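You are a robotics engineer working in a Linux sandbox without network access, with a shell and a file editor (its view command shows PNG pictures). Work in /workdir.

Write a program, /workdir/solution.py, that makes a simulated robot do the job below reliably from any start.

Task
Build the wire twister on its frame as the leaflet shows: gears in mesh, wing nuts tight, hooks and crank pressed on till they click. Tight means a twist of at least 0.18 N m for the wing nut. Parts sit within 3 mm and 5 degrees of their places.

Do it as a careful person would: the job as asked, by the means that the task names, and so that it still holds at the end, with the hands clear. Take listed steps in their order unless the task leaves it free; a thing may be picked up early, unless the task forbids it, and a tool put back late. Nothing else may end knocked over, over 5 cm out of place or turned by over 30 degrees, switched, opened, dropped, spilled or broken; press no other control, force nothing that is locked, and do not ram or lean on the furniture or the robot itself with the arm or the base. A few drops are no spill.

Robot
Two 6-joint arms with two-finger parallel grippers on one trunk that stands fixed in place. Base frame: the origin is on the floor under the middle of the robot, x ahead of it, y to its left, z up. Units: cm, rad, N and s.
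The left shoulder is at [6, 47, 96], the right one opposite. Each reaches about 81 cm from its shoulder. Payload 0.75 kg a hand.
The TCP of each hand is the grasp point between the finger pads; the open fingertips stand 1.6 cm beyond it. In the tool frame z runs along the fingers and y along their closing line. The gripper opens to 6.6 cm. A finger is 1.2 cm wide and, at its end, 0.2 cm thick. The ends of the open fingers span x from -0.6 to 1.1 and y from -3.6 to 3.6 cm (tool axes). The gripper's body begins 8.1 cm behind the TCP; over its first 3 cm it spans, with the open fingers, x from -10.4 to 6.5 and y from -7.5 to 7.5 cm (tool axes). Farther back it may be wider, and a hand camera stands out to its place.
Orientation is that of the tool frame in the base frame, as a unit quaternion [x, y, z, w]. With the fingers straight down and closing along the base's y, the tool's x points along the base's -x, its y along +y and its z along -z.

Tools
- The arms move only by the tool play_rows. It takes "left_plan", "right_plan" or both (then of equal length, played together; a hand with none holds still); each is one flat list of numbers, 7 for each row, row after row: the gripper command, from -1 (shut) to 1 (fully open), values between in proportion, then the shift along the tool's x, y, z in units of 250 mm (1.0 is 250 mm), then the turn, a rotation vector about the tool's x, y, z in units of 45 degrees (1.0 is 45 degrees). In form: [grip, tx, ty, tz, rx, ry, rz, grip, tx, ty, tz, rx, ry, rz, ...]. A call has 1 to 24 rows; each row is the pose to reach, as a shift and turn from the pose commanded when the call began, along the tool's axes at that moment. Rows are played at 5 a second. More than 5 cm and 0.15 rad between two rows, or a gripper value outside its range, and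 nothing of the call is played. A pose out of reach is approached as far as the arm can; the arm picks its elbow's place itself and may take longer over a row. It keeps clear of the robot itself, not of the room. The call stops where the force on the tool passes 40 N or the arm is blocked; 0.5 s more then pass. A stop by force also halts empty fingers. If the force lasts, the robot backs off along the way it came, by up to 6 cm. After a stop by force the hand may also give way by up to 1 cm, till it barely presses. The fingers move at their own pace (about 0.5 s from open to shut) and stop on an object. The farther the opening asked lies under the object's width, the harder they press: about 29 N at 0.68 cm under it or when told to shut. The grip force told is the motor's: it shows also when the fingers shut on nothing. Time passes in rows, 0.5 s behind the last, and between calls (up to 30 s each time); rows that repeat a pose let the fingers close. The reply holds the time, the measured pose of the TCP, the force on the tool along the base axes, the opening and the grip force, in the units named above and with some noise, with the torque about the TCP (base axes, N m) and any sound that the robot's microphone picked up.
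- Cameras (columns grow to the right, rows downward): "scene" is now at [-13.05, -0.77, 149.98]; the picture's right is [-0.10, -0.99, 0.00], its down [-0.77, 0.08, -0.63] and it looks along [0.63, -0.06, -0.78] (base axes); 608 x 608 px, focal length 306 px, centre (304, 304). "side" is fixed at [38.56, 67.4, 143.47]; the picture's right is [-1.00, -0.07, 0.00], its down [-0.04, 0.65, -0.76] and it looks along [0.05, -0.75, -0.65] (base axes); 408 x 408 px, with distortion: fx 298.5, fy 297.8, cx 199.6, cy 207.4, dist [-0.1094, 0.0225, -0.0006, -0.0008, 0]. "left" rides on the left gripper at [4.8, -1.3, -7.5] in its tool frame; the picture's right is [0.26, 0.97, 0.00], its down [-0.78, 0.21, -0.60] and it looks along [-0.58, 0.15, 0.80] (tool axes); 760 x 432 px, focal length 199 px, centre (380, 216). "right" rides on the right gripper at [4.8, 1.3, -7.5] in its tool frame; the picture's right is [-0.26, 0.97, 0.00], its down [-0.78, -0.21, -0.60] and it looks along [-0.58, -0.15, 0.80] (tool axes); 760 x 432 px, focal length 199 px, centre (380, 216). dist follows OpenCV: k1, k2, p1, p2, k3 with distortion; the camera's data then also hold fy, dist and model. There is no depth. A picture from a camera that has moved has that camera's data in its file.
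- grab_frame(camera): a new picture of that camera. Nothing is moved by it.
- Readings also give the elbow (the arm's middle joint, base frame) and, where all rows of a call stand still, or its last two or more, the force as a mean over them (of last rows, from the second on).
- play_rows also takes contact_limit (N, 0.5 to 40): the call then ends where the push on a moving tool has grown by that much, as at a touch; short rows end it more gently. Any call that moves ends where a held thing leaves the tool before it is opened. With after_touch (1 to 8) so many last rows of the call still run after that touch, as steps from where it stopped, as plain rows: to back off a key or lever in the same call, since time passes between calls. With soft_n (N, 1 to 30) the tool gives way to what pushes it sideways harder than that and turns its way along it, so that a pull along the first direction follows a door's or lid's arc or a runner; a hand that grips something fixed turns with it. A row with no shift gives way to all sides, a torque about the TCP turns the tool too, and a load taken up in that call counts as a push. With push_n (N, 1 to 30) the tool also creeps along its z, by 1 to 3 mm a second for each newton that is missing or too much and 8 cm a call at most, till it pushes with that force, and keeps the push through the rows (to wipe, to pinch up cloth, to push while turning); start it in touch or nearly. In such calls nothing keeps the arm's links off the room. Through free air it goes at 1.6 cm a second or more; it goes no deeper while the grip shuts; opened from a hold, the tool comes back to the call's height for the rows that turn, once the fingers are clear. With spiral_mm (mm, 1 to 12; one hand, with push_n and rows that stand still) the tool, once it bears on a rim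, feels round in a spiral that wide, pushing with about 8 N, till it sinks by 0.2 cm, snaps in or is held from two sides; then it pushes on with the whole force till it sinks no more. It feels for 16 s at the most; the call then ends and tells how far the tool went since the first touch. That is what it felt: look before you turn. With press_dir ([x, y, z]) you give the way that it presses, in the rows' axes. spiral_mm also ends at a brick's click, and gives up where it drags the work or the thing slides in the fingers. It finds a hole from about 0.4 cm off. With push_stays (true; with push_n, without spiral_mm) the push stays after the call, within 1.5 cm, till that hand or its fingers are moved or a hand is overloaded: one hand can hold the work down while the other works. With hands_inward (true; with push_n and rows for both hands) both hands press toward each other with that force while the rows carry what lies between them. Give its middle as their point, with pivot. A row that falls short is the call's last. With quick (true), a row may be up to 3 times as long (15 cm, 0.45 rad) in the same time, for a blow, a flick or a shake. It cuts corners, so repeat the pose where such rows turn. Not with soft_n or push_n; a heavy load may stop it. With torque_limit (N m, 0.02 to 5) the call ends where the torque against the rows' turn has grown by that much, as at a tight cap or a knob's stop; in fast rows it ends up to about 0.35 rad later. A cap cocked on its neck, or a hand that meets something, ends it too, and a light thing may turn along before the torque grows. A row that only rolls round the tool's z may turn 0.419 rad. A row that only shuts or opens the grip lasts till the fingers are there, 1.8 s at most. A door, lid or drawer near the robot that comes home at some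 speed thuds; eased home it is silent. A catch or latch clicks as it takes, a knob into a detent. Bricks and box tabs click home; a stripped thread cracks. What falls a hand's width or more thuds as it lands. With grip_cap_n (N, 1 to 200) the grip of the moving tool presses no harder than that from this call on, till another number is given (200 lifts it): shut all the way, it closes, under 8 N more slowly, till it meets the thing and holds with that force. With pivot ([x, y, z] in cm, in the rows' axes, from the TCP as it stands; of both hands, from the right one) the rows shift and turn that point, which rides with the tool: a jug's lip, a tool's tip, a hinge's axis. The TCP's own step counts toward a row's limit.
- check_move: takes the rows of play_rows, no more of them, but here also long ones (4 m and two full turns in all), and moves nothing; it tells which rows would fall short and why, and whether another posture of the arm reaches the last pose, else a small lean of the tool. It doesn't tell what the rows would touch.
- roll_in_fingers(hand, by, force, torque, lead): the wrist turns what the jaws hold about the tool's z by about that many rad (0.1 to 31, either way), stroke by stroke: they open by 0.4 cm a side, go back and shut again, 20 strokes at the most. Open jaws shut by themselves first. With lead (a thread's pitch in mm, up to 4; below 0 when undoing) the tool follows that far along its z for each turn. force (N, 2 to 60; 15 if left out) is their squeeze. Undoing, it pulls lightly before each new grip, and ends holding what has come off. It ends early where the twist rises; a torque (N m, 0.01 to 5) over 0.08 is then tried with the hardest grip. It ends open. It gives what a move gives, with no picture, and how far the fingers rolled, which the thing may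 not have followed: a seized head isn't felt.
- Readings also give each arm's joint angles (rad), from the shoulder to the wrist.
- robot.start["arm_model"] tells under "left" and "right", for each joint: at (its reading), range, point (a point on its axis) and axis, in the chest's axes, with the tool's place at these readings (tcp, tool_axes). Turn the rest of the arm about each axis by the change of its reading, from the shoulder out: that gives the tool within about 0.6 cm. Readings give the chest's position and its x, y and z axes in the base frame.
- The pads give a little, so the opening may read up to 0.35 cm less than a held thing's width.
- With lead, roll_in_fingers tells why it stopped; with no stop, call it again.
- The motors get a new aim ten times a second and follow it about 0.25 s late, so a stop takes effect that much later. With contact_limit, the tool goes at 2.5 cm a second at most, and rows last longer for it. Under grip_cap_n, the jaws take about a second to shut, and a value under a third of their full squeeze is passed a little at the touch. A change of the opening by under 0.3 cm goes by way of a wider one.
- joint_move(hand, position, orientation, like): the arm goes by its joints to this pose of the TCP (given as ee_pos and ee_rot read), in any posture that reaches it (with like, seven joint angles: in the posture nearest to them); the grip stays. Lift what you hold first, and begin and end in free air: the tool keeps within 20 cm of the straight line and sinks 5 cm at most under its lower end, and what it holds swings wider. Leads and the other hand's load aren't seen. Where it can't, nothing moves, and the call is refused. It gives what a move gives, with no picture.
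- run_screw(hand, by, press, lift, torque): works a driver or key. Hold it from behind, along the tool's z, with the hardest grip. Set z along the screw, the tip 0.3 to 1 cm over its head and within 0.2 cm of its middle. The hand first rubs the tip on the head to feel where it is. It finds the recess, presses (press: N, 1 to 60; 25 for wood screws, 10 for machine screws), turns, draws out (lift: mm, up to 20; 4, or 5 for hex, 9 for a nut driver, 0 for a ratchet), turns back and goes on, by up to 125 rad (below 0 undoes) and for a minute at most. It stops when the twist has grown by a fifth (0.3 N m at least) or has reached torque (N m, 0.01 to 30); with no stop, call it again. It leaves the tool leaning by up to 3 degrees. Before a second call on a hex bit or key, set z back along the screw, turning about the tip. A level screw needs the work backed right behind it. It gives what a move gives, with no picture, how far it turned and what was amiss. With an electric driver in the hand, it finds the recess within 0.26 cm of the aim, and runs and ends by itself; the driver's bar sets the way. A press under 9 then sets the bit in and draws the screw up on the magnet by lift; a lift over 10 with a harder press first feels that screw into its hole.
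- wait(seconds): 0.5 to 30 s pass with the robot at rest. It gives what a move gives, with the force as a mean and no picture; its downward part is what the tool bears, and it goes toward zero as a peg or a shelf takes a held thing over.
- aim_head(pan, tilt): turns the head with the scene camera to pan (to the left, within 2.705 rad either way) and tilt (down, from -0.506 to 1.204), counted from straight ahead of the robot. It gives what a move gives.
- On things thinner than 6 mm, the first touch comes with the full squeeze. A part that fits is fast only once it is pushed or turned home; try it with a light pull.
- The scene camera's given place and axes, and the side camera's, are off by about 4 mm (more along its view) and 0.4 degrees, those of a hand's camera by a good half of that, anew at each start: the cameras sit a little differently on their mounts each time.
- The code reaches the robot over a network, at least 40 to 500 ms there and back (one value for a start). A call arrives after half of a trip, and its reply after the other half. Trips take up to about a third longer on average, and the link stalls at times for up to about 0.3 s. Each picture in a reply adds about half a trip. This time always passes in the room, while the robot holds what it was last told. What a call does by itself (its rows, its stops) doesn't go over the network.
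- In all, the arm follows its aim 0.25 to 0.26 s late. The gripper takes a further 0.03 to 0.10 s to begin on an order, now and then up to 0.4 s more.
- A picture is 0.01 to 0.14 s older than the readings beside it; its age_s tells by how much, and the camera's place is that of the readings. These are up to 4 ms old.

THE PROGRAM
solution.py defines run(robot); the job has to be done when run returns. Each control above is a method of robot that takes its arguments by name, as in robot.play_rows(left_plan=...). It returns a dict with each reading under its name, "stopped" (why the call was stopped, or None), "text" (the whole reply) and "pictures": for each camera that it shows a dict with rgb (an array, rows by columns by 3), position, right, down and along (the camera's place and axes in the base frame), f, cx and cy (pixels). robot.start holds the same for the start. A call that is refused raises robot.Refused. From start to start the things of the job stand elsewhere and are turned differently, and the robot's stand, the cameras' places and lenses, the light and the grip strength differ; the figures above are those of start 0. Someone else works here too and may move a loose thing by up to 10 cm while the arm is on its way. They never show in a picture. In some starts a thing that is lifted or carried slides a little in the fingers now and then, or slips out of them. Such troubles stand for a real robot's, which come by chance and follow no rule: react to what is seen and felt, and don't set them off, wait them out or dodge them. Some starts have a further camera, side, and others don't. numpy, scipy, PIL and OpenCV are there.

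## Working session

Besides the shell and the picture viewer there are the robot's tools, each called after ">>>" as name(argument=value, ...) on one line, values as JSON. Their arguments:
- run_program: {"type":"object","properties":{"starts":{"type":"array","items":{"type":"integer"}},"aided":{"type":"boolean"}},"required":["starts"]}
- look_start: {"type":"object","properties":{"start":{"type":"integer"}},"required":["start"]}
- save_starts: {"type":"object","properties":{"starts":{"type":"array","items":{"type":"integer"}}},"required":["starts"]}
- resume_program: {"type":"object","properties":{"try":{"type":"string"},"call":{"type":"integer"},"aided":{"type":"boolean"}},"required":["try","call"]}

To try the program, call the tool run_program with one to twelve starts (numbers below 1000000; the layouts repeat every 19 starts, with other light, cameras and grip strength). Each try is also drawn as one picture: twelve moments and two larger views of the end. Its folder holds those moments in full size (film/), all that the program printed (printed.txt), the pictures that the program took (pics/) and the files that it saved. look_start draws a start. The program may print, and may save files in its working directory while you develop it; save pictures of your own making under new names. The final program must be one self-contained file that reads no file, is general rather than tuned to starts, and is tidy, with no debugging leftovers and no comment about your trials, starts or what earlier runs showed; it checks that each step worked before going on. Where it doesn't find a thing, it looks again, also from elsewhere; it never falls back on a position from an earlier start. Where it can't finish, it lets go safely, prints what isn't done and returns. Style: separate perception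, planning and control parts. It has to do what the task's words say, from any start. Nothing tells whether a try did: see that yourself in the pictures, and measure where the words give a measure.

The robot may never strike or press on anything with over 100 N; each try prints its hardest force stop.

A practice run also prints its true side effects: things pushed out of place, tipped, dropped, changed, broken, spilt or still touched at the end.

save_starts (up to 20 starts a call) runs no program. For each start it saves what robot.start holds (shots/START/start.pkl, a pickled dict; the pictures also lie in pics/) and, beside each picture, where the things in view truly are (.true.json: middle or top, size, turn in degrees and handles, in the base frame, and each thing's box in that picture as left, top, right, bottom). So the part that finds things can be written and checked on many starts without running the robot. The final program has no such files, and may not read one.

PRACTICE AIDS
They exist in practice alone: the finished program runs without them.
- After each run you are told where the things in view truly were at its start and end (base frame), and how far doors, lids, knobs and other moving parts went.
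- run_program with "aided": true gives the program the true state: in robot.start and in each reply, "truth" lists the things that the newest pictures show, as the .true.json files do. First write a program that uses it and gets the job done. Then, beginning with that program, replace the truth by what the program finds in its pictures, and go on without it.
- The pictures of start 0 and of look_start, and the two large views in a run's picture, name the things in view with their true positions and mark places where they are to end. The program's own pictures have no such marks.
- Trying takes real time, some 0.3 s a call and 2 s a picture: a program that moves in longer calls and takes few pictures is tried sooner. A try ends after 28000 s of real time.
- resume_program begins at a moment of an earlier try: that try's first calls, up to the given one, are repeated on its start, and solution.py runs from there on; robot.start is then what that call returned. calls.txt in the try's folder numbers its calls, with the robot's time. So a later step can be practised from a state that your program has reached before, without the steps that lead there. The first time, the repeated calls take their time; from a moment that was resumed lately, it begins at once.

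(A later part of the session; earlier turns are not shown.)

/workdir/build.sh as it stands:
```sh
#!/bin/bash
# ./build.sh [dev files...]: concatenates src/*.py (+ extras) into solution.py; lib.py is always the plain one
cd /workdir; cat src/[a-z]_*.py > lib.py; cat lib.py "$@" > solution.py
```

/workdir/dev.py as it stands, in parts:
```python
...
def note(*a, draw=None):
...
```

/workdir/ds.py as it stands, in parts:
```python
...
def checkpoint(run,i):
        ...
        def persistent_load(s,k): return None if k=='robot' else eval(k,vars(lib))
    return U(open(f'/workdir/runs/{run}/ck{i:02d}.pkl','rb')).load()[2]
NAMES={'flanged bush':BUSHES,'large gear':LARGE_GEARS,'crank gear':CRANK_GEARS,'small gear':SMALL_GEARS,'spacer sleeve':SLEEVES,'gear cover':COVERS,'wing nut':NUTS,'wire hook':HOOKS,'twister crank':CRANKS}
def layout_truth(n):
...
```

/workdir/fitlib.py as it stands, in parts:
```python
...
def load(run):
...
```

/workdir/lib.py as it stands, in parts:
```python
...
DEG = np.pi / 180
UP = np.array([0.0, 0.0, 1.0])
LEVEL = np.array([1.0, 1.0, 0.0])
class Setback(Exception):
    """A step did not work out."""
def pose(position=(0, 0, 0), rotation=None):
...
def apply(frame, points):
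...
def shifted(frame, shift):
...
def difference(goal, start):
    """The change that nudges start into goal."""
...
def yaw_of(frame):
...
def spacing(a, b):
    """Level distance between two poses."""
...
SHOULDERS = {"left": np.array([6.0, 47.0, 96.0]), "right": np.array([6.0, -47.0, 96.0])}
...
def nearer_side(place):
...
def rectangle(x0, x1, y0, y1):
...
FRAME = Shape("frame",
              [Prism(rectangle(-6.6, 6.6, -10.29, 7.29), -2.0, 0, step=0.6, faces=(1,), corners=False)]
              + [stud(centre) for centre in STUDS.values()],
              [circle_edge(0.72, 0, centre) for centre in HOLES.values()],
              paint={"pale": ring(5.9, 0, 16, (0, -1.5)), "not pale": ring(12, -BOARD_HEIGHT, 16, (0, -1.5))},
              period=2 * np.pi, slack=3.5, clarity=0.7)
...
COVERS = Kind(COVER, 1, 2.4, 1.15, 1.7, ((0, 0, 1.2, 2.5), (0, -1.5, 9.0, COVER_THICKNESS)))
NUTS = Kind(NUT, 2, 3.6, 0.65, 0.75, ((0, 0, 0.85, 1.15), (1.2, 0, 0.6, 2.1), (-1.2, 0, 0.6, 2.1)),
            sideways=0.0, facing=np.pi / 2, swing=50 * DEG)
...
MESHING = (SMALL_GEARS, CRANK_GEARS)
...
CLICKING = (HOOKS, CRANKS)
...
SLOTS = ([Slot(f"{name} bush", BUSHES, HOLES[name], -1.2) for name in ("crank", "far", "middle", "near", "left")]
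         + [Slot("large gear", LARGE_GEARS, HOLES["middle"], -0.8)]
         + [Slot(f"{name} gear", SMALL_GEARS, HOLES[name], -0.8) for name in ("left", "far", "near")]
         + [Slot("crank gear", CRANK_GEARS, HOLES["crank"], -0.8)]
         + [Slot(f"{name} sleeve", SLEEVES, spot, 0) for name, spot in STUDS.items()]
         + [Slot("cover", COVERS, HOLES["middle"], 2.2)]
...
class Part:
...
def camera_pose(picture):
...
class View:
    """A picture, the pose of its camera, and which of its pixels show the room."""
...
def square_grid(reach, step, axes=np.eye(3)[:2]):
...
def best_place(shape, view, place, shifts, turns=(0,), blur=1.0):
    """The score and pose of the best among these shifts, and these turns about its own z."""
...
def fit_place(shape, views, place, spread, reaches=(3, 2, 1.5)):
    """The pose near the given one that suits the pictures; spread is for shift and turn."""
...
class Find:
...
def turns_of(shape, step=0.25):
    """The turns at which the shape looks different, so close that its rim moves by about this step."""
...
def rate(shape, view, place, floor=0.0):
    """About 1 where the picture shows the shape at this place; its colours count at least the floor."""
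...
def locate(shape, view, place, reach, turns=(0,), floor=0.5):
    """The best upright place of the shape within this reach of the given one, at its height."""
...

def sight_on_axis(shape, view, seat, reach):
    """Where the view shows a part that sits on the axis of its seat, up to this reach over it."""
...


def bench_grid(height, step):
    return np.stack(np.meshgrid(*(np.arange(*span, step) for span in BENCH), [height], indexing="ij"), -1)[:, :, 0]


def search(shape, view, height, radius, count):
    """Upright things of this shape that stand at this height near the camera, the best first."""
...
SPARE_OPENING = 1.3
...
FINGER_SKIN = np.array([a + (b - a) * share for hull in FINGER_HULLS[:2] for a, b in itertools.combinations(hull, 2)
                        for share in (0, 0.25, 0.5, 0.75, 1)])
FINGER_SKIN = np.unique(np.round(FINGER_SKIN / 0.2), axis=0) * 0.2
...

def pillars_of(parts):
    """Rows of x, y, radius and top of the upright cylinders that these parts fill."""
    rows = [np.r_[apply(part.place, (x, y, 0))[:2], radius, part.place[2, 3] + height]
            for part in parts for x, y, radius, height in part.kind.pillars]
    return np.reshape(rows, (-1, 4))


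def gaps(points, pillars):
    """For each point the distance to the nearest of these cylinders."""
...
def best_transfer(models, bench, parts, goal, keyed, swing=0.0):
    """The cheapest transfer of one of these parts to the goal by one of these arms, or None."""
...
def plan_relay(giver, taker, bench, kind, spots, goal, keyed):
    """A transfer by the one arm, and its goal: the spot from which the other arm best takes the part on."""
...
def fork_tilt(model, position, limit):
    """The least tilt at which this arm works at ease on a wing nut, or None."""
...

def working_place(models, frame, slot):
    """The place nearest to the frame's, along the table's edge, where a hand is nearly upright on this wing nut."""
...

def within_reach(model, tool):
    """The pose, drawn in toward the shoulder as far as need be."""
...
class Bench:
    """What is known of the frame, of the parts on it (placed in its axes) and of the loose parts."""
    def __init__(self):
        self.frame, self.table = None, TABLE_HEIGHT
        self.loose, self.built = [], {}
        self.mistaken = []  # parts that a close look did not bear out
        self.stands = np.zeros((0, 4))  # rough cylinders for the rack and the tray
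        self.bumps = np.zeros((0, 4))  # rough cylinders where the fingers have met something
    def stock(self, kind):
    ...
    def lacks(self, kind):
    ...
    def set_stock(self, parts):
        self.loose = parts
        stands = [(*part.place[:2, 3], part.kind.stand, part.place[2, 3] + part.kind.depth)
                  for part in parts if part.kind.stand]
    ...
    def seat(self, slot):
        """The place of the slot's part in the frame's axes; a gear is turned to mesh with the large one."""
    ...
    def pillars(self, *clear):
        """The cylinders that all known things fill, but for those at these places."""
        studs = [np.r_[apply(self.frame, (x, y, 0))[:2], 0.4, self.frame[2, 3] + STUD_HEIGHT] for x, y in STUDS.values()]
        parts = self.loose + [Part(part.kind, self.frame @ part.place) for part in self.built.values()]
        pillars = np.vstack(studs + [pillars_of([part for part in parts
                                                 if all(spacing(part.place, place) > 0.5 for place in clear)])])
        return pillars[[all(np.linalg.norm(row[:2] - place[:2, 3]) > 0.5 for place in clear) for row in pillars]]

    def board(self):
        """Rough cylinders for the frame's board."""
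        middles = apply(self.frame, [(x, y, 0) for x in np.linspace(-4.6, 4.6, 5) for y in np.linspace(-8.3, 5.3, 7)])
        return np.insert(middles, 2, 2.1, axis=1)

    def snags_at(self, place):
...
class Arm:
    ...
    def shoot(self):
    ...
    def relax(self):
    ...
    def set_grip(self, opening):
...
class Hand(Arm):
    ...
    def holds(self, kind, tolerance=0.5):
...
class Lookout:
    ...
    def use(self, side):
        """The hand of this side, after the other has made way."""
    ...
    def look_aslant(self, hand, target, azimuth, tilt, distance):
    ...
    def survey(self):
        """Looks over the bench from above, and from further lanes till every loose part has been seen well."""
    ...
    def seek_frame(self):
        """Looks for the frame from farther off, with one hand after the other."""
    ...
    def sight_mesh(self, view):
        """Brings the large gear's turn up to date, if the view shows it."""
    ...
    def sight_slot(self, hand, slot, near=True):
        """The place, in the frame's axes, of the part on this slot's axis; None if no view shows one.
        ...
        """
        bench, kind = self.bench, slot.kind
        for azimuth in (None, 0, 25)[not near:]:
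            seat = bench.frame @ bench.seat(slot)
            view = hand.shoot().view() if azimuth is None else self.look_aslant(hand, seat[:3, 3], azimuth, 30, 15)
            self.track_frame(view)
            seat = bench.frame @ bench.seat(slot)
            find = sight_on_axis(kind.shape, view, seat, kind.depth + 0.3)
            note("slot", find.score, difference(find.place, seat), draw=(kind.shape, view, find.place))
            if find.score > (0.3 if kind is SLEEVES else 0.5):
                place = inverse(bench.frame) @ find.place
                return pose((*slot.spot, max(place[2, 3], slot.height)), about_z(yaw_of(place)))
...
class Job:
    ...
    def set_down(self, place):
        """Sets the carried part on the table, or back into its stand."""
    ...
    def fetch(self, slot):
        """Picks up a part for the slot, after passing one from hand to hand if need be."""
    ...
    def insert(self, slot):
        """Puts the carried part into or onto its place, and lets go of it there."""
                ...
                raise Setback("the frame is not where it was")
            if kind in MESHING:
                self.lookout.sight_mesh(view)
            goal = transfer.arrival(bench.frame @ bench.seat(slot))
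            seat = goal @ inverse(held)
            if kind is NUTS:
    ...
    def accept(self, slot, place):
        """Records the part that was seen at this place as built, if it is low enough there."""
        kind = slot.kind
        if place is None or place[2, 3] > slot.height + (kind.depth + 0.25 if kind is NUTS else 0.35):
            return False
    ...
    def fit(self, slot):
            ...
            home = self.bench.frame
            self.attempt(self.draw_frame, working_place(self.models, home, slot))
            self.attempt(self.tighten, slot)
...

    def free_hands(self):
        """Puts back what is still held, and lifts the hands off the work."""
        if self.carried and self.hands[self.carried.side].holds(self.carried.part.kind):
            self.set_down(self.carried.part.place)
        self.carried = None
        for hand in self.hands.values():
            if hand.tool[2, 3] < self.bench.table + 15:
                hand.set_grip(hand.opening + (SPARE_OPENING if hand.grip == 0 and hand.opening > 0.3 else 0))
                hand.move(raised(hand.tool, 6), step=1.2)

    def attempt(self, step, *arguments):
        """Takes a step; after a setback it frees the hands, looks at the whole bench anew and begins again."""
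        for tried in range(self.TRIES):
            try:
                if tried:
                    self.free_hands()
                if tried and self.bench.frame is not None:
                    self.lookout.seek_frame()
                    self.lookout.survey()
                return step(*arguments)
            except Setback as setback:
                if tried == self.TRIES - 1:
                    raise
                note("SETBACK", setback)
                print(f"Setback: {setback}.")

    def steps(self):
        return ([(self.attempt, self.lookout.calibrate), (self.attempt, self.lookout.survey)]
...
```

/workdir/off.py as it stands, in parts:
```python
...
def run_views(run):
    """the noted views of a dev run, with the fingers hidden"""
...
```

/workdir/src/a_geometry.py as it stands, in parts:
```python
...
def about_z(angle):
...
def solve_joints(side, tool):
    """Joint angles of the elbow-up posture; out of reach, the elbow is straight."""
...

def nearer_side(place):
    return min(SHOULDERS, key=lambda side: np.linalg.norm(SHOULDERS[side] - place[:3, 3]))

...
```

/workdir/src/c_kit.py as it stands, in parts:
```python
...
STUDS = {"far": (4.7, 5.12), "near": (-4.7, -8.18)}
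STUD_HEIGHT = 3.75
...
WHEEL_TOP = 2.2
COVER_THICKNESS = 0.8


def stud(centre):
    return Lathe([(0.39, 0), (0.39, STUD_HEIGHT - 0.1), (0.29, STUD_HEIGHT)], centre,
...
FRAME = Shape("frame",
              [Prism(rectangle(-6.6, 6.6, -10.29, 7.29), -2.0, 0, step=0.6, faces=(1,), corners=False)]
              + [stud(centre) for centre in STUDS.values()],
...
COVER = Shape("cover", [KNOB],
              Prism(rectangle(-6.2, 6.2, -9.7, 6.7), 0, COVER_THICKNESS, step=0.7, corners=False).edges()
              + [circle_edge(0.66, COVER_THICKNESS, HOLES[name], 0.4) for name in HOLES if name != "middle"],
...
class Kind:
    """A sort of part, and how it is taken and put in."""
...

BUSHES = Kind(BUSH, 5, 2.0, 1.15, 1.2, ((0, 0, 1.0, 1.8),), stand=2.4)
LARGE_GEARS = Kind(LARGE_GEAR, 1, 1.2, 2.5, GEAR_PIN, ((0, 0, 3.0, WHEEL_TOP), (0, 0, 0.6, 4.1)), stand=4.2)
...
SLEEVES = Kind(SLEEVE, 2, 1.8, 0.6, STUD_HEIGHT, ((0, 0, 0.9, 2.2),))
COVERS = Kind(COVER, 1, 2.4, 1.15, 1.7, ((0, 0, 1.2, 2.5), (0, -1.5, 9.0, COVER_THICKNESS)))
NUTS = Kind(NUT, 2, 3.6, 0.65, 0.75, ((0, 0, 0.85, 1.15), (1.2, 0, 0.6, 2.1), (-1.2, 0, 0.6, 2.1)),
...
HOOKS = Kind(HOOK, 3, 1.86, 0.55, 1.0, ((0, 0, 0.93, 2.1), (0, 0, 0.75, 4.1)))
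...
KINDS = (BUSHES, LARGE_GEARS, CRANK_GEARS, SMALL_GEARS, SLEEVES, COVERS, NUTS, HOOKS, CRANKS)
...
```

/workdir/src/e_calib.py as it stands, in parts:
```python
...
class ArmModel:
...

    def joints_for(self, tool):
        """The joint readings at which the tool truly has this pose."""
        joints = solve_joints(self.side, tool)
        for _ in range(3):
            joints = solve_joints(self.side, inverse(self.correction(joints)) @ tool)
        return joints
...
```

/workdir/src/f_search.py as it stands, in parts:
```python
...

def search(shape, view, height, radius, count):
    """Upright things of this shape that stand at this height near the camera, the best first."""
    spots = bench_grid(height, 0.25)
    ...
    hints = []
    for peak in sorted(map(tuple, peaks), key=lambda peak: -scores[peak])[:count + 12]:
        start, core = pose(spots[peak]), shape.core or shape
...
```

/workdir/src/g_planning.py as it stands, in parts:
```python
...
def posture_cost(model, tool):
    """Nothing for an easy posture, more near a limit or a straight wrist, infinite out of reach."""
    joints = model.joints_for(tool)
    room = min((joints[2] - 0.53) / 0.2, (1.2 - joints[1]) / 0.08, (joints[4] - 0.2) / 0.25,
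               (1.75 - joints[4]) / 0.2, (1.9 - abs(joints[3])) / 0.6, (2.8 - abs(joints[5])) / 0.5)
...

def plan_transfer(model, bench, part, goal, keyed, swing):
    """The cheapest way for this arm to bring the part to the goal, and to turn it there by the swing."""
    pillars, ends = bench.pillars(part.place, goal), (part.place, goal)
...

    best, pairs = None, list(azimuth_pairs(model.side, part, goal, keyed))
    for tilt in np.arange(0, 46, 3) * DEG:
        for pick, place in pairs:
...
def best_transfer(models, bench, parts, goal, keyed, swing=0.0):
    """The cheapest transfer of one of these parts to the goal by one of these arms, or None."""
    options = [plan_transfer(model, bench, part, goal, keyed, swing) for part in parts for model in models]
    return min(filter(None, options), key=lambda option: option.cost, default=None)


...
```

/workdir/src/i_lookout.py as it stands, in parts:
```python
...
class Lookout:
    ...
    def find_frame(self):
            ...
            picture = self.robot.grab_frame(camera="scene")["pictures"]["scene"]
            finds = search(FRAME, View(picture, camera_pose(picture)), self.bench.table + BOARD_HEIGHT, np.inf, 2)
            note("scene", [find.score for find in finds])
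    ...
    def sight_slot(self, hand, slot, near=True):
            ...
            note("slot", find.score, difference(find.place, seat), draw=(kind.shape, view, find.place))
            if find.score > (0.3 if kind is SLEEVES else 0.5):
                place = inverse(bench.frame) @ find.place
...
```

```bash
cd /workdir && python3 - <<'E'
def sub(path, old, new, count=1):
    s=open(path).read(); assert old in s, (path, old); open(path,'w').write(s.replace(old,new,count))
s=open('src/f_search.py').read()
a=s.index('def sight_on_axis'); b=s.index('def bench_grid')
s=s[:a]+'''def sight_seated(kind, view, seat):
    """Where the view shows a part that is in its seat, with some play, or sits higher up on the seat's axis."""
    shape = kind.shape
    turns = (0,) if kind is COVERS else turns_of(shape, 0.15)
    _, place = best_place(shape, view, seat, np.outer(np.arange(-0.1, kind.depth + 0.3, 0.05), UP), turns)
    place = fit_place(shape, [view], place, [0.03, 0.03, 0.2, 0.002, 0.002, 0.1 if shape.period else 1e-4], (2, 1.5))
    on_axis = Find(rate(shape, view, place, 0.5), place)
    if kind is NUTS:
        return on_axis
    seated = locate(shape, view, seat, 0.3, turns)
    return on_axis if on_axis.score > seated.score + 0.15 else seated


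'''+s[b:]
open('src/f_search.py','w').write(s)
sub('src/i_lookout.py','''            seat = bench.frame @ bench.seat(slot)
            find = sight_on_axis(kind.shape, view, seat, kind.depth + 0.3)
''','''            if kind in MESHING:
                self.sight_mesh(view)
            find = sight_seated(kind, view, bench.frame @ bench.seat(slot))
''')
sub('src/i_lookout.py','''            seat = bench.frame @ bench.seat(slot)
            view = hand.shoot().view() if azimuth is None else self.look_aslant(hand, seat[:3, 3], azimuth, 30, 15)
''','''            target = (bench.frame @ bench.seat(slot))[:3, 3]
            view = hand.shoot().view() if azimuth is None else self.look_aslant(hand, target, azimuth, 30, 15)
''')
sub('src/i_lookout.py','difference(find.place, seat), draw','difference(find.place, bench.frame @ bench.seat(slot)), draw')
sub('src/g_planning.py','''        self.loose, self.built = [], {}
''','''        self.loose, self.built = [], {}
        self.stale = True  # whether the loose parts have to be looked for anew
''')
sub('src/g_planning.py','''        self.loose = parts
''','''        self.loose, self.stale = parts, False
''')
s=open('src/g_planning.py').read()
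a=s.index('def working_place'); b=s.index('def within_reach')
s=s[:a]+'''def working_place(models, bench, slot):
    """Where to slide the frame, sideways over free table, for a hand to stand nearly upright on this wing nut."""
    position, others = apply(bench.frame, (*slot.spot, slot.height)), np.vstack([bench.stands, pillars_of(bench.loose)])
    options = []
    for model in models:
        way = np.array([0, np.sign(SHOULDERS[model.side][1]), 0])
        far = next((far for far in range(26) if fork_tilt(model, position + far * way, 15 * DEG) is not None), None)
        if far is not None:
            swept = np.vstack([bench.board()[:, :3] * LEVEL + share * far * way for share in (0.5, 1)])
            crowded = far > 0 and gaps(swept, others).min() < 1.5
            options.append((crowded, far, shifted(bench.frame, (far + (far > 0)) * way)))
    if not options:
        raise Setback(f"the {slot.name} is out of reach")
    return min(options, key=lambda option: option[:2])[2]


'''+s[b:]
open('src/g_planning.py','w').write(s)
p='src/j_job.py'
sub(p,'working_place(self.models, home, slot)','working_place(self.models, self.bench, slot)')
sub(p,'(kind.depth + 0.25 if kind is NUTS else 0.35)','(kind.depth + 0.25 if kind is NUTS else 0.45)')
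sub(p,'''        bench, kind = self.bench, slot.kind
        if bench.lacks(kind):
            hand = self.lookout.use(nearer_side(bench.frame @ bench.seat(slot)))
            place = self.lookout.sight_slot(hand, slot, near=False)
            if kind not in CLICKING and self.accept(slot, place):
                return
            if place is not None:
                bench.loose.append(Part(kind, bench.frame @ place))
        self.fetch(slot)
''','''        """Fills the slot. A part that is unaccounted for is first looked for there, and then on the bench."""
        bench, kind, place = self.bench, slot.kind, None
        if bench.lacks(kind):
            hand = self.lookout.use(nearer_side(bench.frame @ bench.seat(slot)))
            place = self.lookout.sight_slot(hand, slot, near=False)
            if kind not in CLICKING and self.accept(slot, place):
                return
        if place is not None:
            bench.loose.append(Part(kind, bench.frame @ place))
        elif bench.stale or bench.lacks(kind):
            self.lookout.survey()
        self.fetch(slot)
''')
s=open(p).read()
a=s.index('    def free_hands'); b=s.index('    def steps')
s=s[:a]+'''    def free_hands(self):
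        """Puts back a part that is still carried, and lets go of anything else."""
        if self.carried and self.hands[self.carried.side].holds(self.carried.part.kind):
            self.set_down(self.carried.part.place)
        self.carried = None
        for hand in self.hands.values():
            if hand.grip == 0 and hand.opening > 0.3:
                hand.relax()
                hand.set_grip(hand.opening + SPARE_OPENING)

    def attempt(self, step, *arguments):
        """Takes a step; after a setback it frees the hands, looks for the frame and begins the step again."""
        for tried in range(self.TRIES):
            try:
                if tried:
                    self.free_hands()
                if tried and self.bench.frame is not None:
                    self.lookout.seek_frame()
                return step(*arguments)
            except Setback as setback:
                self.bench.stale = True
                if tried == self.TRIES - 1:
                    raise
                note("SETBACK", setback)
                print(f"Setback: {setback}.")

'''+s[b:]
open(p,'w').write(s)
E
./build.sh; cat > /tmp/t7.py <<'E'
import sys;sys.path.insert(0,'/workdir')
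from ds import *
import lib
lib.note=lambda *a,**k:None
for s in (22,23,26,28):
    V,d=run_views(f'031_start{s}');o=[];P=[x for x in V if x['tag']=='placed'];fr={x['call']:x['place'] for x in V if x['tag']=='frame'}
    for i,x in enumerate(P):
        slot=SLOTS[i];assert slot.kind.shape.name==x['shape'];F=fr[x['call']]
        t=time.time();seat=F@pose((*slot.spot,slot.height));f=sight_seated(slot.kind,x['v'],seat)
        e=''
        if i+1<len(SLOTS):
            n=SLOTS[i+1];g=sight_seated(n.kind,x['v'],F@pose((*n.spot,n.height)));e='%.2f'%g.score
        o.append('%s %.2f h%.1f (next %s)%s'%(x['shape'][:3],f.score,10*(f.place[2,3]-seat[2,3]),e,' %.1fs'%(time.time()-t) if time.time()-t>1 else ''))
    print(s,' | '.join(o).replace('0.','.'))
for s in range(20,32):
    f=[f for f in sorted(glob.glob(f'/workdir/runs/031_start{s}/pics/*scene.png')) if '000_' not in f][0]
    p=json.load(open(f[:-3]+'json'));p['rgb']=cv2.imread(f)[...,::-1];t=time.time()
    F=search(FRAME,View(p,camera_pose(p)),76.6,np.inf,2);print(s,[(round(x.score,2),*x.place[:2,3].round(1).tolist(),round(yaw_of(x.place)/DEG)) for x in F],'%.1fs'%(time.time()-t))
E
python3 /tmp/t7.py 2>&1 | sed 's/np.float64//g'
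```

```text
22 bus 1.11 h-.0 (next .14) | bus 1.06 h-.0 (next .13) | bus .98 h-.0 (next .11) | bus .92 h-.0 (next .14) | bus 1.09 h-.0 (next .16) | lar 1.01 h.0 (next .05) | sma .96 h.0 (next .17) | sma 1.02 h.0 (next .00) | sma 1.30 h-.0 (next .03) | cra 1.09 h-.0 (next .01) | sle .33 h.0 (next .17) | sle .47 h-.0 (next .24) | cov .93 h.0 (next .10) | win .92 h6.5 (next .00) | win .85 h7.9 (next .24) | hoo .96 h-.0 (next .07) | hoo .93 h.0 (next .06) | hoo .99 h-.0 (next .30) | cra .95 h.0 (next ) 1.1s
23 bus .90 h-.0 (next .11) | bus .99 h-.0 (next .10) | bus .91 h-.0 (next .07) | bus 1.07 h-.0 (next .12) | bus 1.12 h-.0 (next .09) | lar 1.04 h.0 (next .02) | sma .81 h.0 (next .13) | sma .86 h.0 (next .00) | sma 1.07 h.0 (next .00) | cra .89 h-.0 (next .12) | sle .45 h.0 (next .22) | sle .52 h-.0 (next .05) | cov .95 h-.0 (next .12) | win .65 h6.9 (next .00) | win 1.00 h7.6 (next .17)
26 bus 1.03 h-.0 (next .11) | bus .97 h-.0 (next .14) | bus .98 h-.0 (next .14) | bus .92 h-.0 (next .08) | bus .94 h-.0 (next .02) | lar 1.05 h.0 (next .17) | sma .88 h-.0 (next .08) | sma .87 h.0 (next .02) | sma 1.01 h.0 (next .05) | cra 1.05 h.0 (next .00) | sle .46 h-.0 (next .08) | sle .42 h-.0 (next .11) | cov .87 h.0 (next .16) | win 1.01 h6.0 (next .00) | win .99 h7.1 (next .12) | hoo 1.07 h-.0 (next .19) | hoo 1.04 h-.0 (next .14) | hoo 1.16 h-.0 (next .25)
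28 bus .91 h-.0 (next .12) | bus 1.04 h-.0 (next .14) | bus 1.03 h-.0 (next .19) | bus 1.04 h-.0 (next .08) | bus 1.07 h-.0 (next .11) | lar 1.16 h.0 (next .16) | sma .82 h.0 (next .05) | sma .89 h-.0 (next .00) | sma .93 h-.0 (next .05) | cra .87 h.0 (next .05) | sle .47 h.0 (next .15)
20 [((0.84), 56.2, -3.8, 0), ((0.31), 58.4, -27.1, 10), ((0.16), 78.3, 16.0, 18)] 15.9s
21 [((1.02), 56.9, -4.3, 0), ((0.59), 56.9, -7.3, -180), ((0.25), 62.3, -25.2, 3)] 21.6s
22 [((0.91), 56.1, -3.5, 0), ((0.27), 56.3, -26.2, 7), ((0.19), 73.4, -22.6, 172)] 12.1s
23 [((0.94), 56.3, -3.3, 0), ((0.52), 56.3, -6.4, 180), ((0.19), 57.9, -24.9, -4)] 17.9s
24 [((0.98), 56.6, -3.8, 0), ((0.28), 58.4, -24.2, 5), ((0.2), 77.8, 23.7, -78)] 17.6s
25 [((0.95), 56.0, -3.0, 0), ((0.56), 56.0, -6.0, -180), ((0.26), 60.6, -26.5, 176)] 13.4s
26 [((0.92), 55.6, -3.0, 0), ((0.52), 55.5, -6.1, -180), ((0.24), 57.9, -27.1, 177)] 11.1s
27 [((1.0), 56.3, -3.3, 0), ((0.23), 77.6, -22.0, -4), ((0.23), 60.2, -25.3, 15)] 16.5s
28 [((0.69), 57.4, -2.4, 1), ((0.38), 57.4, -5.5, -179), ((0.24), 64.3, -26.0, 9)] 14.7s
29 [((0.85), 56.4, -4.1, 0), ((0.28), 65.1, -27.5, 5), ((0.2), 68.1, -26.7, -78)] 10.8s
30 [((0.88), 54.8, -3.4, -1), ((0.31), 62.7, -25.9, -5), ((0.26), 61.8, -29.5, 178)] 15.5s
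31 [((0.94), 57.3, -3.7, 0), ((0.56), 57.3, -6.7, 180), ((0.25), 62.1, -25.8, 5)] 11.1s
```

```bash
cd /workdir && python3 - <<'E'
def sub(path, old, new, count=1):
    s=open(path).read(); assert old in s, (path, old); open(path,'w').write(s.replace(old,new,count))
sub('src/f_search.py','def search(shape, view, height, radius, count):\n    """Upright things of this shape that stand at this height near the camera, the best first."""','def search(shape, view, height, radius, count, spare=12):\n    """Upright things of this shape that stand at this height near the camera, the best first.\n\n    So many are expected, and so many spare patches of their colour are tried as well.\n    """')
sub('src/f_search.py','[:count + 12]','[:count + spare]')
sub('src/i_lookout.py','np.inf, 2)','np.inf, 1, 4)')
sub('src/i_lookout.py','(0.3 if kind is SLEEVES','(0.28 if kind is SLEEVES')
E
./build.sh; cat > /tmp/t8.py <<'E'
import sys;sys.path.insert(0,'/workdir')
from ds import *
for s in range(20,32):
    f=[f for f in sorted(glob.glob(f'/workdir/runs/031_start{s}/pics/*scene.png')) if '000_' not in f][0]
    p=json.load(open(f[:-3]+'json'));p['rgb']=cv2.imread(f)[...,::-1];t=time.time()
    F=search(FRAME,View(p,camera_pose(p)),76.6,np.inf,1,4);print('%.2f/%.0fs'%(F[0].score,time.time()-t),end=' ')
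print()
R={**pickle.load(open('/tmp/sa.pkl','rb')),**pickle.load(open('/tmp/sb.pkl','rb'))}
M=[a.model for a in checkpoint('031_start22',0)['arms'].values()]
for n in range(19):
    b=Bench();b.frame=pose((56.5,-3.5,76.6));parts=[]
    for e in layout_truth(n):
        k=NAMES[e['name']];pl=pose((*e['centre'][:2],74+k.rest),about_z(e['yaw']*DEG))
        if k is COVERS: pl=pl@pose(rotation=about_z(np.pi/2))@pose((0,1.5,0))
        if k is not HOOKS: parts.append(Part(k,pl))
    if n+19 in R: parts+=[p for p in take_stock([Part(KINDS[k],pl,sc) for i,k,pl,sc in R[n+19][0]],b) if p.kind in CLICKING]
    b.set_stock(parts);o=[];t=time.time();home=b.frame
    for slot in SLOTS:
        k=slot.kind
        if not b.stock(k): continue
        b.frame=working_place(M,b,slot) if k is NUTS else home
        goal=b.frame@b.seat(slot);tr=best_transfer(M,b,b.stock(k),goal,k in KEYED,k.swing);tag=''
        taker,giver=sorted(M,key=lambda m:m.side!=nearer_side(goal))
        if tr is None or (k is NUTS and tr.tilt>20*DEG and tr.side==giver.side):
            spots=np.array([40.,-2,74])+square_grid(10,1.);room=gaps(spots-9*UP,np.vstack([b.pillars(),b.board()+(0,0,3,0),b.stands]))
            S=distinct([Find(f,pose(s)) for s,f in zip(spots,room) if f>max(k.radius+1,3)],3.5)
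            try: first,stop=plan_relay(giver,taker,b,k,S,goal,k in KEYED)
            except Setback: o.append('NORELAY '+slot.name);break
            b.loose.remove(first.part);b.loose.append(Part(k,stop));tag='R%.0f>'%(first.tilt/DEG)
            tr=best_transfer(M,b,b.stock(k),goal,k in KEYED,k.swing)
        b.loose.remove(tr.part);b.built[slot]=Part(k,b.seat(slot))
        if tag or tr.tilt>40*DEG or tr.cost>1.8 or k in (NUTS,COVERS): o.append('%s:%s%s%.0f/%.1f'%(slot.name.replace(' wing','')[:8],tag,tr.side[0],tr.tilt/DEG,tr.cost)+(' y%.0f'%b.frame[1,3] if slot.name=='far wing nut' else ''))
    print(n,' '.join(o),'%.0fs'%(time.time()-t))
E
python3 /tmp/t8.py 2>&1 | sed 's/np.float64//g'
```

```text
Still running in the background as job /tmp/bash_jobs.1000/2a8c15c854f5 (pid 29771).
```

```bash
cat /tmp/bash_jobs.1000/2a8c15c854f5/stdout; ps aux --sort=-%cpu | head -4 | cut -c1-150
```

```text
USER       PID %CPU %MEM    VSZ   RSS TTY      STAT START   TIME COMMAND
root         1  0.6  0.3  68596 13904 ?        S<Ll Dec21   3:12 /process_api --firecracker-init --addr 0.0.0.0:2024 --max-ws-buffer-size 32768 --bloc
```

```bash
cd /workdir && cat > /tmp/t9.py <<'E'
import sys;sys.path.insert(0,'/workdir')
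from ds import *
import cProfile,pstats
M=[a.model for a in checkpoint('031_start22',0)['arms'].values()]
n=3;b=Bench();b.frame=pose((56.5,-3.5,76.6));parts=[]
for e in layout_truth(n):
    k=NAMES[e['name']];pl=pose((*e['centre'][:2],74+k.rest),about_z(e['yaw']*DEG))
    if k is COVERS: pl=pl@pose(rotation=about_z(np.pi/2))@pose((0,1.5,0))
    if k is not HOOKS: parts.append(Part(k,pl))
b.set_stock(parts);print(len(FINGER_SKIN))
pr=cProfile.Profile();pr.enable()
for slot in SLOTS[:1]+SLOTS[5:6]+SLOTS[10:12]:
    t=time.time();k=slot.kind;tr=best_transfer(M,b,b.stock(k),b.frame@b.seat(slot),k in KEYED,k.swing);print(slot.name,time.time()-t)
pr.disable();pstats.Stats(pr).sort_stats('cumtime').print_stats(12)
E
python3 /tmp/t9.py 2>&1 | cut -c1-130 | grep -v '^$'; cat /tmp/bash_jobs.1000/2a8c15c854f5/stdout
```

```text
234
crank bush 11.034365892410278
large gear 1.8525242805480957
far sleeve 3.677224636077881
near sleeve 6.624702215194702
         2961532 function calls in 23.189 seconds
   Ordered by: cumulative time
   List reduced from 123 to 12 due to restriction <12>
   ncalls  tottime  percall  cumtime  percall filename:lineno(function)
        4    0.001    0.000   23.188    5.797 /workdir/lib.py:1090(best_transfer)
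       20    0.331    0.017   23.187    1.159 /workdir/lib.py:1065(plan_transfer)
   158421    0.335    0.000   22.719    0.000 /workdir/lib.py:1074(cost)
     5348    0.051    0.000   21.664    0.004 /workdir/lib.py:1070(rounded_cost)
     5348    0.155    0.000   21.613    0.004 /workdir/lib.py:1011(grasp_cost)
     6371    0.094    0.000   19.037    0.003 /workdir/lib.py:974(posture_cost)
     6371    0.253    0.000   18.913    0.003 /workdir/lib.py:697(joints_for)
    19113    0.857    0.000   12.261    0.001 /workdir/lib.py:678(correction)
    57339    3.252    0.000    8.193    0.000 /workdir/lib.py:133(links)
    38226    0.264    0.000    6.400    0.000 /workdir/lib.py:146(forward)
    25484    3.109    0.000    5.916    0.000 /workdir/lib.py:158(solve_joints)
    19113    1.118    0.000    4.033    0.000 /workdir/lib.py:171(gravity_levers)
```

```bash
cd /workdir && cat /tmp/bash_jobs.1000/2a8c15c854f5/stdout; python3 - <<'E'
def sub(path, old, new, count=1):
    s=open(path).read(); assert old in s, (path, old); open(path,'w').write(s.replace(old,new,count))
sub('src/e_calib.py','def joints_for(self, tool):','def joints_for(self, tool, rounds=3):')
sub('src/e_calib.py','''        for _ in range(3):
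            joints = solve_joints(self.side, inverse''','''        for _ in range(rounds):
            joints = solve_joints(self.side, inverse''')
p='src/g_planning.py'
sub(p,'''    joints = model.joints_for(tool)
    room''','''    joints = model.joints_for(tool, 1)
    room''')
sub(p,'''def plan_transfer(model, bench, part, goal, keyed, swing):
    """The cheapest way for this arm to bring the part to the goal, and to turn it there by the swing."""''','''def plan_transfer(model, bench, part, goal, keyed, swing, best=None):
    """The cheapest way for this arm to bring the part to the goal, and to turn it there by the swing.

    If it has none that is cheaper than the best so far, that one is returned.
    """''')
sub(p,'''    best, pairs = None, list(azimuth_pairs(model.side, part, goal, keyed))
''','''    pairs = list(azimuth_pairs(model.side, part, goal, keyed))
''')
sub(p,'''    options = [plan_transfer(model, bench, part, goal, keyed, swing) for part in parts for model in models]
    return min(filter(None, options), key=lambda option: option.cost, default=None)
''','''    best = None
    for part, model in sorted(itertools.product(parts, models), key=lambda pair: span(pair[1].side, pair[0].place)):
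        best = plan_transfer(model, bench, part, goal, keyed, swing, best)
    return best
''')
sub('src/a_geometry.py','''def nearer_side(place):
    return min(SHOULDERS, key=lambda side: np.linalg.norm(SHOULDERS[side] - place[:3, 3]))''','''def span(side, place):
    return np.linalg.norm(SHOULDERS[side] - place[:3, 3])


def nearer_side(place):
    return min(SHOULDERS, key=lambda side: span(side, place))''')
E
./build.sh; python3 /tmp/t9.py 2>&1 | cut -c1-130 | grep -v '^$' | head -6
```

```text
234
crank bush 2.767676591873169
large gear 0.4861433506011963
far sleeve 1.4162192344665527
near sleeve 3.5849955081939697
         1251295 function calls in 8.255 seconds
```

```bash
cat /tmp/bash_jobs.1000/2a8c15c854f5/stdout; cat /tmp/bash_jobs.1000/2a8c15c854f5/rc; ps aux --sort=-%cpu | head -3 | cut -c1-100
```

```text
USER       PID %CPU %MEM    VSZ   RSS TTY      STAT START   TIME COMMAND
```

```bash
kill -- -$(cat /tmp/bash_jobs.1000/2a8c15c854f5/pid); cd /workdir; sed -i 's/^for n in range(19):/for n in range(int(sys.argv[1]),19,2):/; s/^for s in range(20,32):/for s in range(20+int(sys.argv[1]),32,2):/' /tmp/t8.py; export OMP_NUM_THREADS=1 OPENBLAS_NUM_THREADS=1; (timeout 550 python3 -u /tmp/t8.py 0 > /tmp/o0.txt 2>&1 & timeout 550 python3 -u /tmp/t8.py 1 > /tmp/o1.txt 2>&1; wait); cat /tmp/o0.txt /tmp/o1.txt
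```

```text
0.84/5s 0.91/6s 0.98/7s 0.92/5s 0.69/7s 0.88/7s 
0 far slee:l39/2.3 near sle:R0>r3/0.0 cover:l39/1.3 near nut:r3/0.3 far nut:R0>l18/0.6 y12 38s
2 far slee:l39/2.3 near sle:R0>r3/0.0 cover:l39/1.3 near nut:r3/0.3 far nut:R0>l18/0.6 y12 41s
4 far slee:l39/2.2 near sle:R0>r3/0.0 cover:l39/1.2 near nut:r3/0.3 far nut:R0>l18/0.6 y12 45s
6 far slee:l39/2.2 near sle:R0>r3/0.0 cover:l39/1.6 near nut:r3/0.4 far nut:R0>l18/0.6 y12 46s
8 far slee:l39/2.2 near sle:R6>r3/0.0 cover:l39/1.3 near nut:r3/0.4 far nut:R0>l18/0.6 y12 46s
10 far slee:l39/2.2 near sle:R0>r3/0.0 cover:l39/1.2 near nut:r3/0.3 far nut:R0>l18/0.6 y12 53s
12 far slee:l39/2.3 near sle:R0>r3/0.0 cover:l39/1.4 near nut:r3/0.4 far nut:R0>l18/0.6 y12 46s
14 far slee:l39/2.3 near sle:R0>r3/0.0 cover:l42/1.5 near nut:r3/0.4 far nut:R0>l18/0.6 y12 44s
16 far slee:l39/2.2 near sle:R0>r3/0.0 cover:l39/1.4 near nut:r3/0.3 far nut:R0>l18/0.6 y12 42s
18 far slee:l39/2.2 near sle:R3>r3/0.0 cover:l39/1.3 near nut:r3/0.3 far nut:R0>l24/0.8 y12 37s
1.02/8s 0.94/8s 0.95/6s 1.00/7s 0.85/5s 0.94/5s 
1 far slee:l39/2.3 near sle:R0>r3/0.0 cover:l42/1.5 near nut:r3/0.3 far nut:R0>l18/0.6 y12 45s
3 far slee:l39/2.3 near sle:R30>r3/0.0 cover:l39/1.3 near nut:r3/0.3 far nut:R0>l18/0.6 y12 46s
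5 far slee:l39/2.2 near sle:R0>r3/0.0 cover:l39/1.3 near nut:r3/0.3 far nut:R0>l18/0.6 y12 crank:r18/1.8 46s
7 far slee:l39/2.2 near sle:R0>r3/0.0 cover:l39/1.3 near nut:r3/0.3 far nut:R0>l18/0.6 y12 45s
9 far slee:l39/2.2 near sle:R0>r3/0.0 cover:l39/1.4 near nut:r3/0.4 far nut:R0>l18/0.6 y12 46s
11 far slee:l39/2.2 near sle:R0>r3/0.0 cover:l39/1.4 near nut:r3/0.3 far nut:R0>l18/0.6 y12 45s
13 far slee:l39/2.2 near sle:R6>r3/0.0 cover:l42/1.5 near nut:r3/0.4 far nut:R0>l18/0.6 y12 41s
15 far slee:l39/2.2 near sle:R6>r3/0.0 cover:l39/1.3 near nut:r3/0.4 far nut:R0>l21/0.7 y12 42s
17 far slee:l39/2.3 NORELAY near sleeve 51s
```

```bash
cd /workdir && cat > /tmp/t10.py <<'E'
import sys;sys.path.insert(0,'/workdir')
from ds import *
M=[a.model for a in checkpoint('031_start22',0)['arms'].values()]
n=17;b=Bench();b.frame=pose((56.5,-3.5,76.6));parts=[]
for e in layout_truth(n):
    k=NAMES[e['name']];pl=pose((*e['centre'][:2],74+k.rest),about_z(e['yaw']*DEG))
    if k is COVERS: pl=pl@pose(rotation=about_z(np.pi/2))@pose((0,1.5,0))
    if k is not HOOKS: parts.append(Part(k,pl))
    print(e['name'][-6:],e['centre'][:2],end=' ')
print()
b.set_stock(parts);b.loose=[p for p in parts if not p.kind.stand]
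spots=np.array([40.,-2,74])+square_grid(10,1.);room=gaps(spots-9*UP,np.vstack([b.pillars(),b.board()+(0,0,3,0),b.stands]))
S=distinct([Find(f,pose(s)) for s,f in zip(spots,room) if f>3],3.5)
goal=b.frame@b.seat(SLOTS[11])
for s in S:
    a=plan_transfer(M[1],b,Part(SLEEVES,s.place),goal,False,0);c=[plan_transfer(M[0],b,p,s.place,False,0) for p in b.stock(SLEEVES)]
    print(s.place[:2,3],s.score,a and a.cost,[x and (round(x.tilt/DEG),round(x.cost,1)) for x in c])
E
python3 /tmp/t10.py; ls shots/17/pics
```

```text
d bush [39.1, 19.3] d bush [37.0, 14.7] d bush [34.9, 10.2] d bush [32.8, 5.7] d bush [30.6, 1.2] e gear [67.3, -22.3] l gear [57.4, -21.4] l gear [61.1, -27.0] l gear [58.0, -33.0] k gear [67.7, -31.1] sleeve [47.9, 23.3] sleeve [70.5, 18.4]  cover [61.4, 15.2] ng nut [37.4, -17.9] ng nut [43.7, -17.4] e hook [36.9, -36.9] 
[ 30. -11.] 8.993666433575832 0.006860795408426897 [(15, np.float64(0.2)), None]
[38. -7.] 8.645361017187259 0.0068711307361172405 [(15, np.float64(0.2)), None]
[33. -9.] 8.078549517943788 0.006869026595465744 [(12, np.float64(0.1)), None]
[39. -3.] 6.991485505499115 0.006880920377899747 [(6, np.float64(0.0)), None]
[ 40. -10.] 6.520646066282551 0.006868133989671379 [(24, np.float64(0.5)), None]
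[40.  1.] 6.19825563704639 0.006872321180798096 [(0, np.float64(0.0)), None]
[30. -7.] 5.821921916437786 0.006886162988048492 [(3, np.float64(0.0)), None]
[43.  8.] 5.74665847162157 0.4386532119855664 [(0, np.float64(0.0)), None]
[41.  5.] 5.615609770940699 0.17135137293721014 [(0, np.float64(0.0)), None]
[ 36. -11.] 5.379528438103158 0.006859020843250698 [(21, np.float64(0.4)), None]
[35. -5.] 5.202631123499286 0.006869736277734424 [(6, np.float64(0.0)), None]
[42. -6.] 4.850376877284598 0.006873454710304124 [(18, np.float64(0.3)), None]
[43. -2.] 3.830161128321132 0.006867842799096403 [(9, np.float64(0.1)), None]
[ 43. -12.] 3.647867586535924 0.006868514069071464 [(36, np.float64(1.0)), None]
[36. -1.] 3.430951894845299 0.0068819253472349115 [(0, np.float64(0.0)), None]
000_left.json
000_left.png
000_left.true.json
000_right.json
000_right.png
000_right.true.json
000_scene.json
000_scene.png
000_scene.true.json
000_side.json
000_side.png
000_side.true.json
```

```bash
cd /workdir && python3 - <<'E'
def sub(path, old, new, count=1):
    s=open(path).read(); assert old in s, (path, old); open(path,'w').write(s.replace(old,new,count))
p='src/c_kit.py'
sub(p,'''COVER_THICKNESS = 0.8
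''','''COVER_THICKNESS = 0.8
BOARD_SIDES = (-6.6, 6.6, -10.29, 7.29)
COVER_SIDES = (-6.2, 6.2, -9.7, 6.7)
''')
sub(p,'rectangle(-6.6, 6.6, -10.29, 7.29)','rectangle(*BOARD_SIDES)')
sub(p,'rectangle(-6.2, 6.2, -9.7, 6.7)','rectangle(*COVER_SIDES)')
sub(p,'''BUSHES = Kind(''','''def slab(x0, x1, y0, y1, height):
    """Upright cylinders that about fill a rectangle."""
    return tuple((x, y, 2.3, height) for x in np.linspace(x0 + 1.9, x1 - 1.9, 4) for y in np.linspace(y0 + 1.9, y1 - 1.9, 5))


BUSHES = Kind(''')
sub(p,'((0, 0, 1.2, 2.5), (0, -1.5, 9.0, COVER_THICKNESS))','((0, 0, 1.2, 2.5),) + slab(*COVER_SIDES, COVER_THICKNESS)')
p='src/g_planning.py'
sub(p,'''def pillars_of(parts):
    """Rows of x, y, radius and top of the upright cylinders that these parts fill."""
    rows = [np.r_[apply(part.place, (x, y, 0))[:2], radius, part.place[2, 3] + height]
            for part in parts for x, y, radius, height in part.kind.pillars]
    return np.reshape(rows, (-1, 4))
''','''def pillars_at(place, pillars):
    """Rows of x, y, radius and top of upright cylinders, taken from a thing's axes to the base's."""
    return np.array([np.r_[apply(place, (x, y, 0))[:2], radius, place[2, 3] + height] for x, y, radius, height in pillars])


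def pillars_of(parts):
    return np.vstack([np.zeros((0, 4))] + [pillars_at(part.place, part.kind.pillars) for part in parts])
''')
sub(p,'''        studs = [np.r_[apply(self.frame, (x, y, 0))[:2], 0.4, self.frame[2, 3] + STUD_HEIGHT] for x, y in STUDS.values()]
        parts = self.loose + [Part(part.kind, self.frame @ part.place) for part in self.built.values()]
        pillars = np.vstack(studs + [pillars_of([part for part in parts
                                                 if all(spacing(part.place, place) > 0.5 for place in clear)])])
        return pillars[[all(np.linalg.norm(row[:2] - place[:2, 3]) > 0.5 for place in clear) for row in pillars]]
''','''        def stays(spot):
            return all(np.linalg.norm(spot - place[:2, 3]) > 0.5 for place in clear)

        parts = self.loose + [Part(part.kind, self.frame @ part.place) for part in self.built.values()]
        studs = pillars_at(self.frame, [(x, y, 0.4, STUD_HEIGHT) for x, y in STUDS.values()])
        return np.vstack([stud for stud in studs if stays(stud[:2])]
                         + [pillars_of([part for part in parts if stays(part.place[:2, 3])])])
''')
sub(p,'''        middles = apply(self.frame, [(x, y, 0) for x in np.linspace(-4.6, 4.6, 5) for y in np.linspace(-8.3, 5.3, 7)])
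        return np.insert(middles, 2, 2.1, axis=1)
''','''        return pillars_at(self.frame, slab(*BOARD_SIDES, 0))
''')
E
./build.sh; python3 /tmp/t10.py | tail -4; ./build.sh dev.py; python3 -m pyflakes lib.py 2>/dev/null | grep -v "'note'" | head
```

```text
[42. -7.] 4.605959065128421 0.006857874291310478 [(18, np.float64(0.3)), (39, np.float64(1.3))]
[43. -3.] 3.6178486755494985 0.006857981858729305 [(12, np.float64(0.1)), (39, np.float64(1.3))]
[ 43. -12.] 3.5006874731466278 0.006868514069071464 [(36, np.float64(1.0)), (39, np.float64(1.2))]
[36. -1.] 3.430951894845299 0.0068819253472349115 [(0, np.float64(0.0)), (39, np.float64(1.3))]
```

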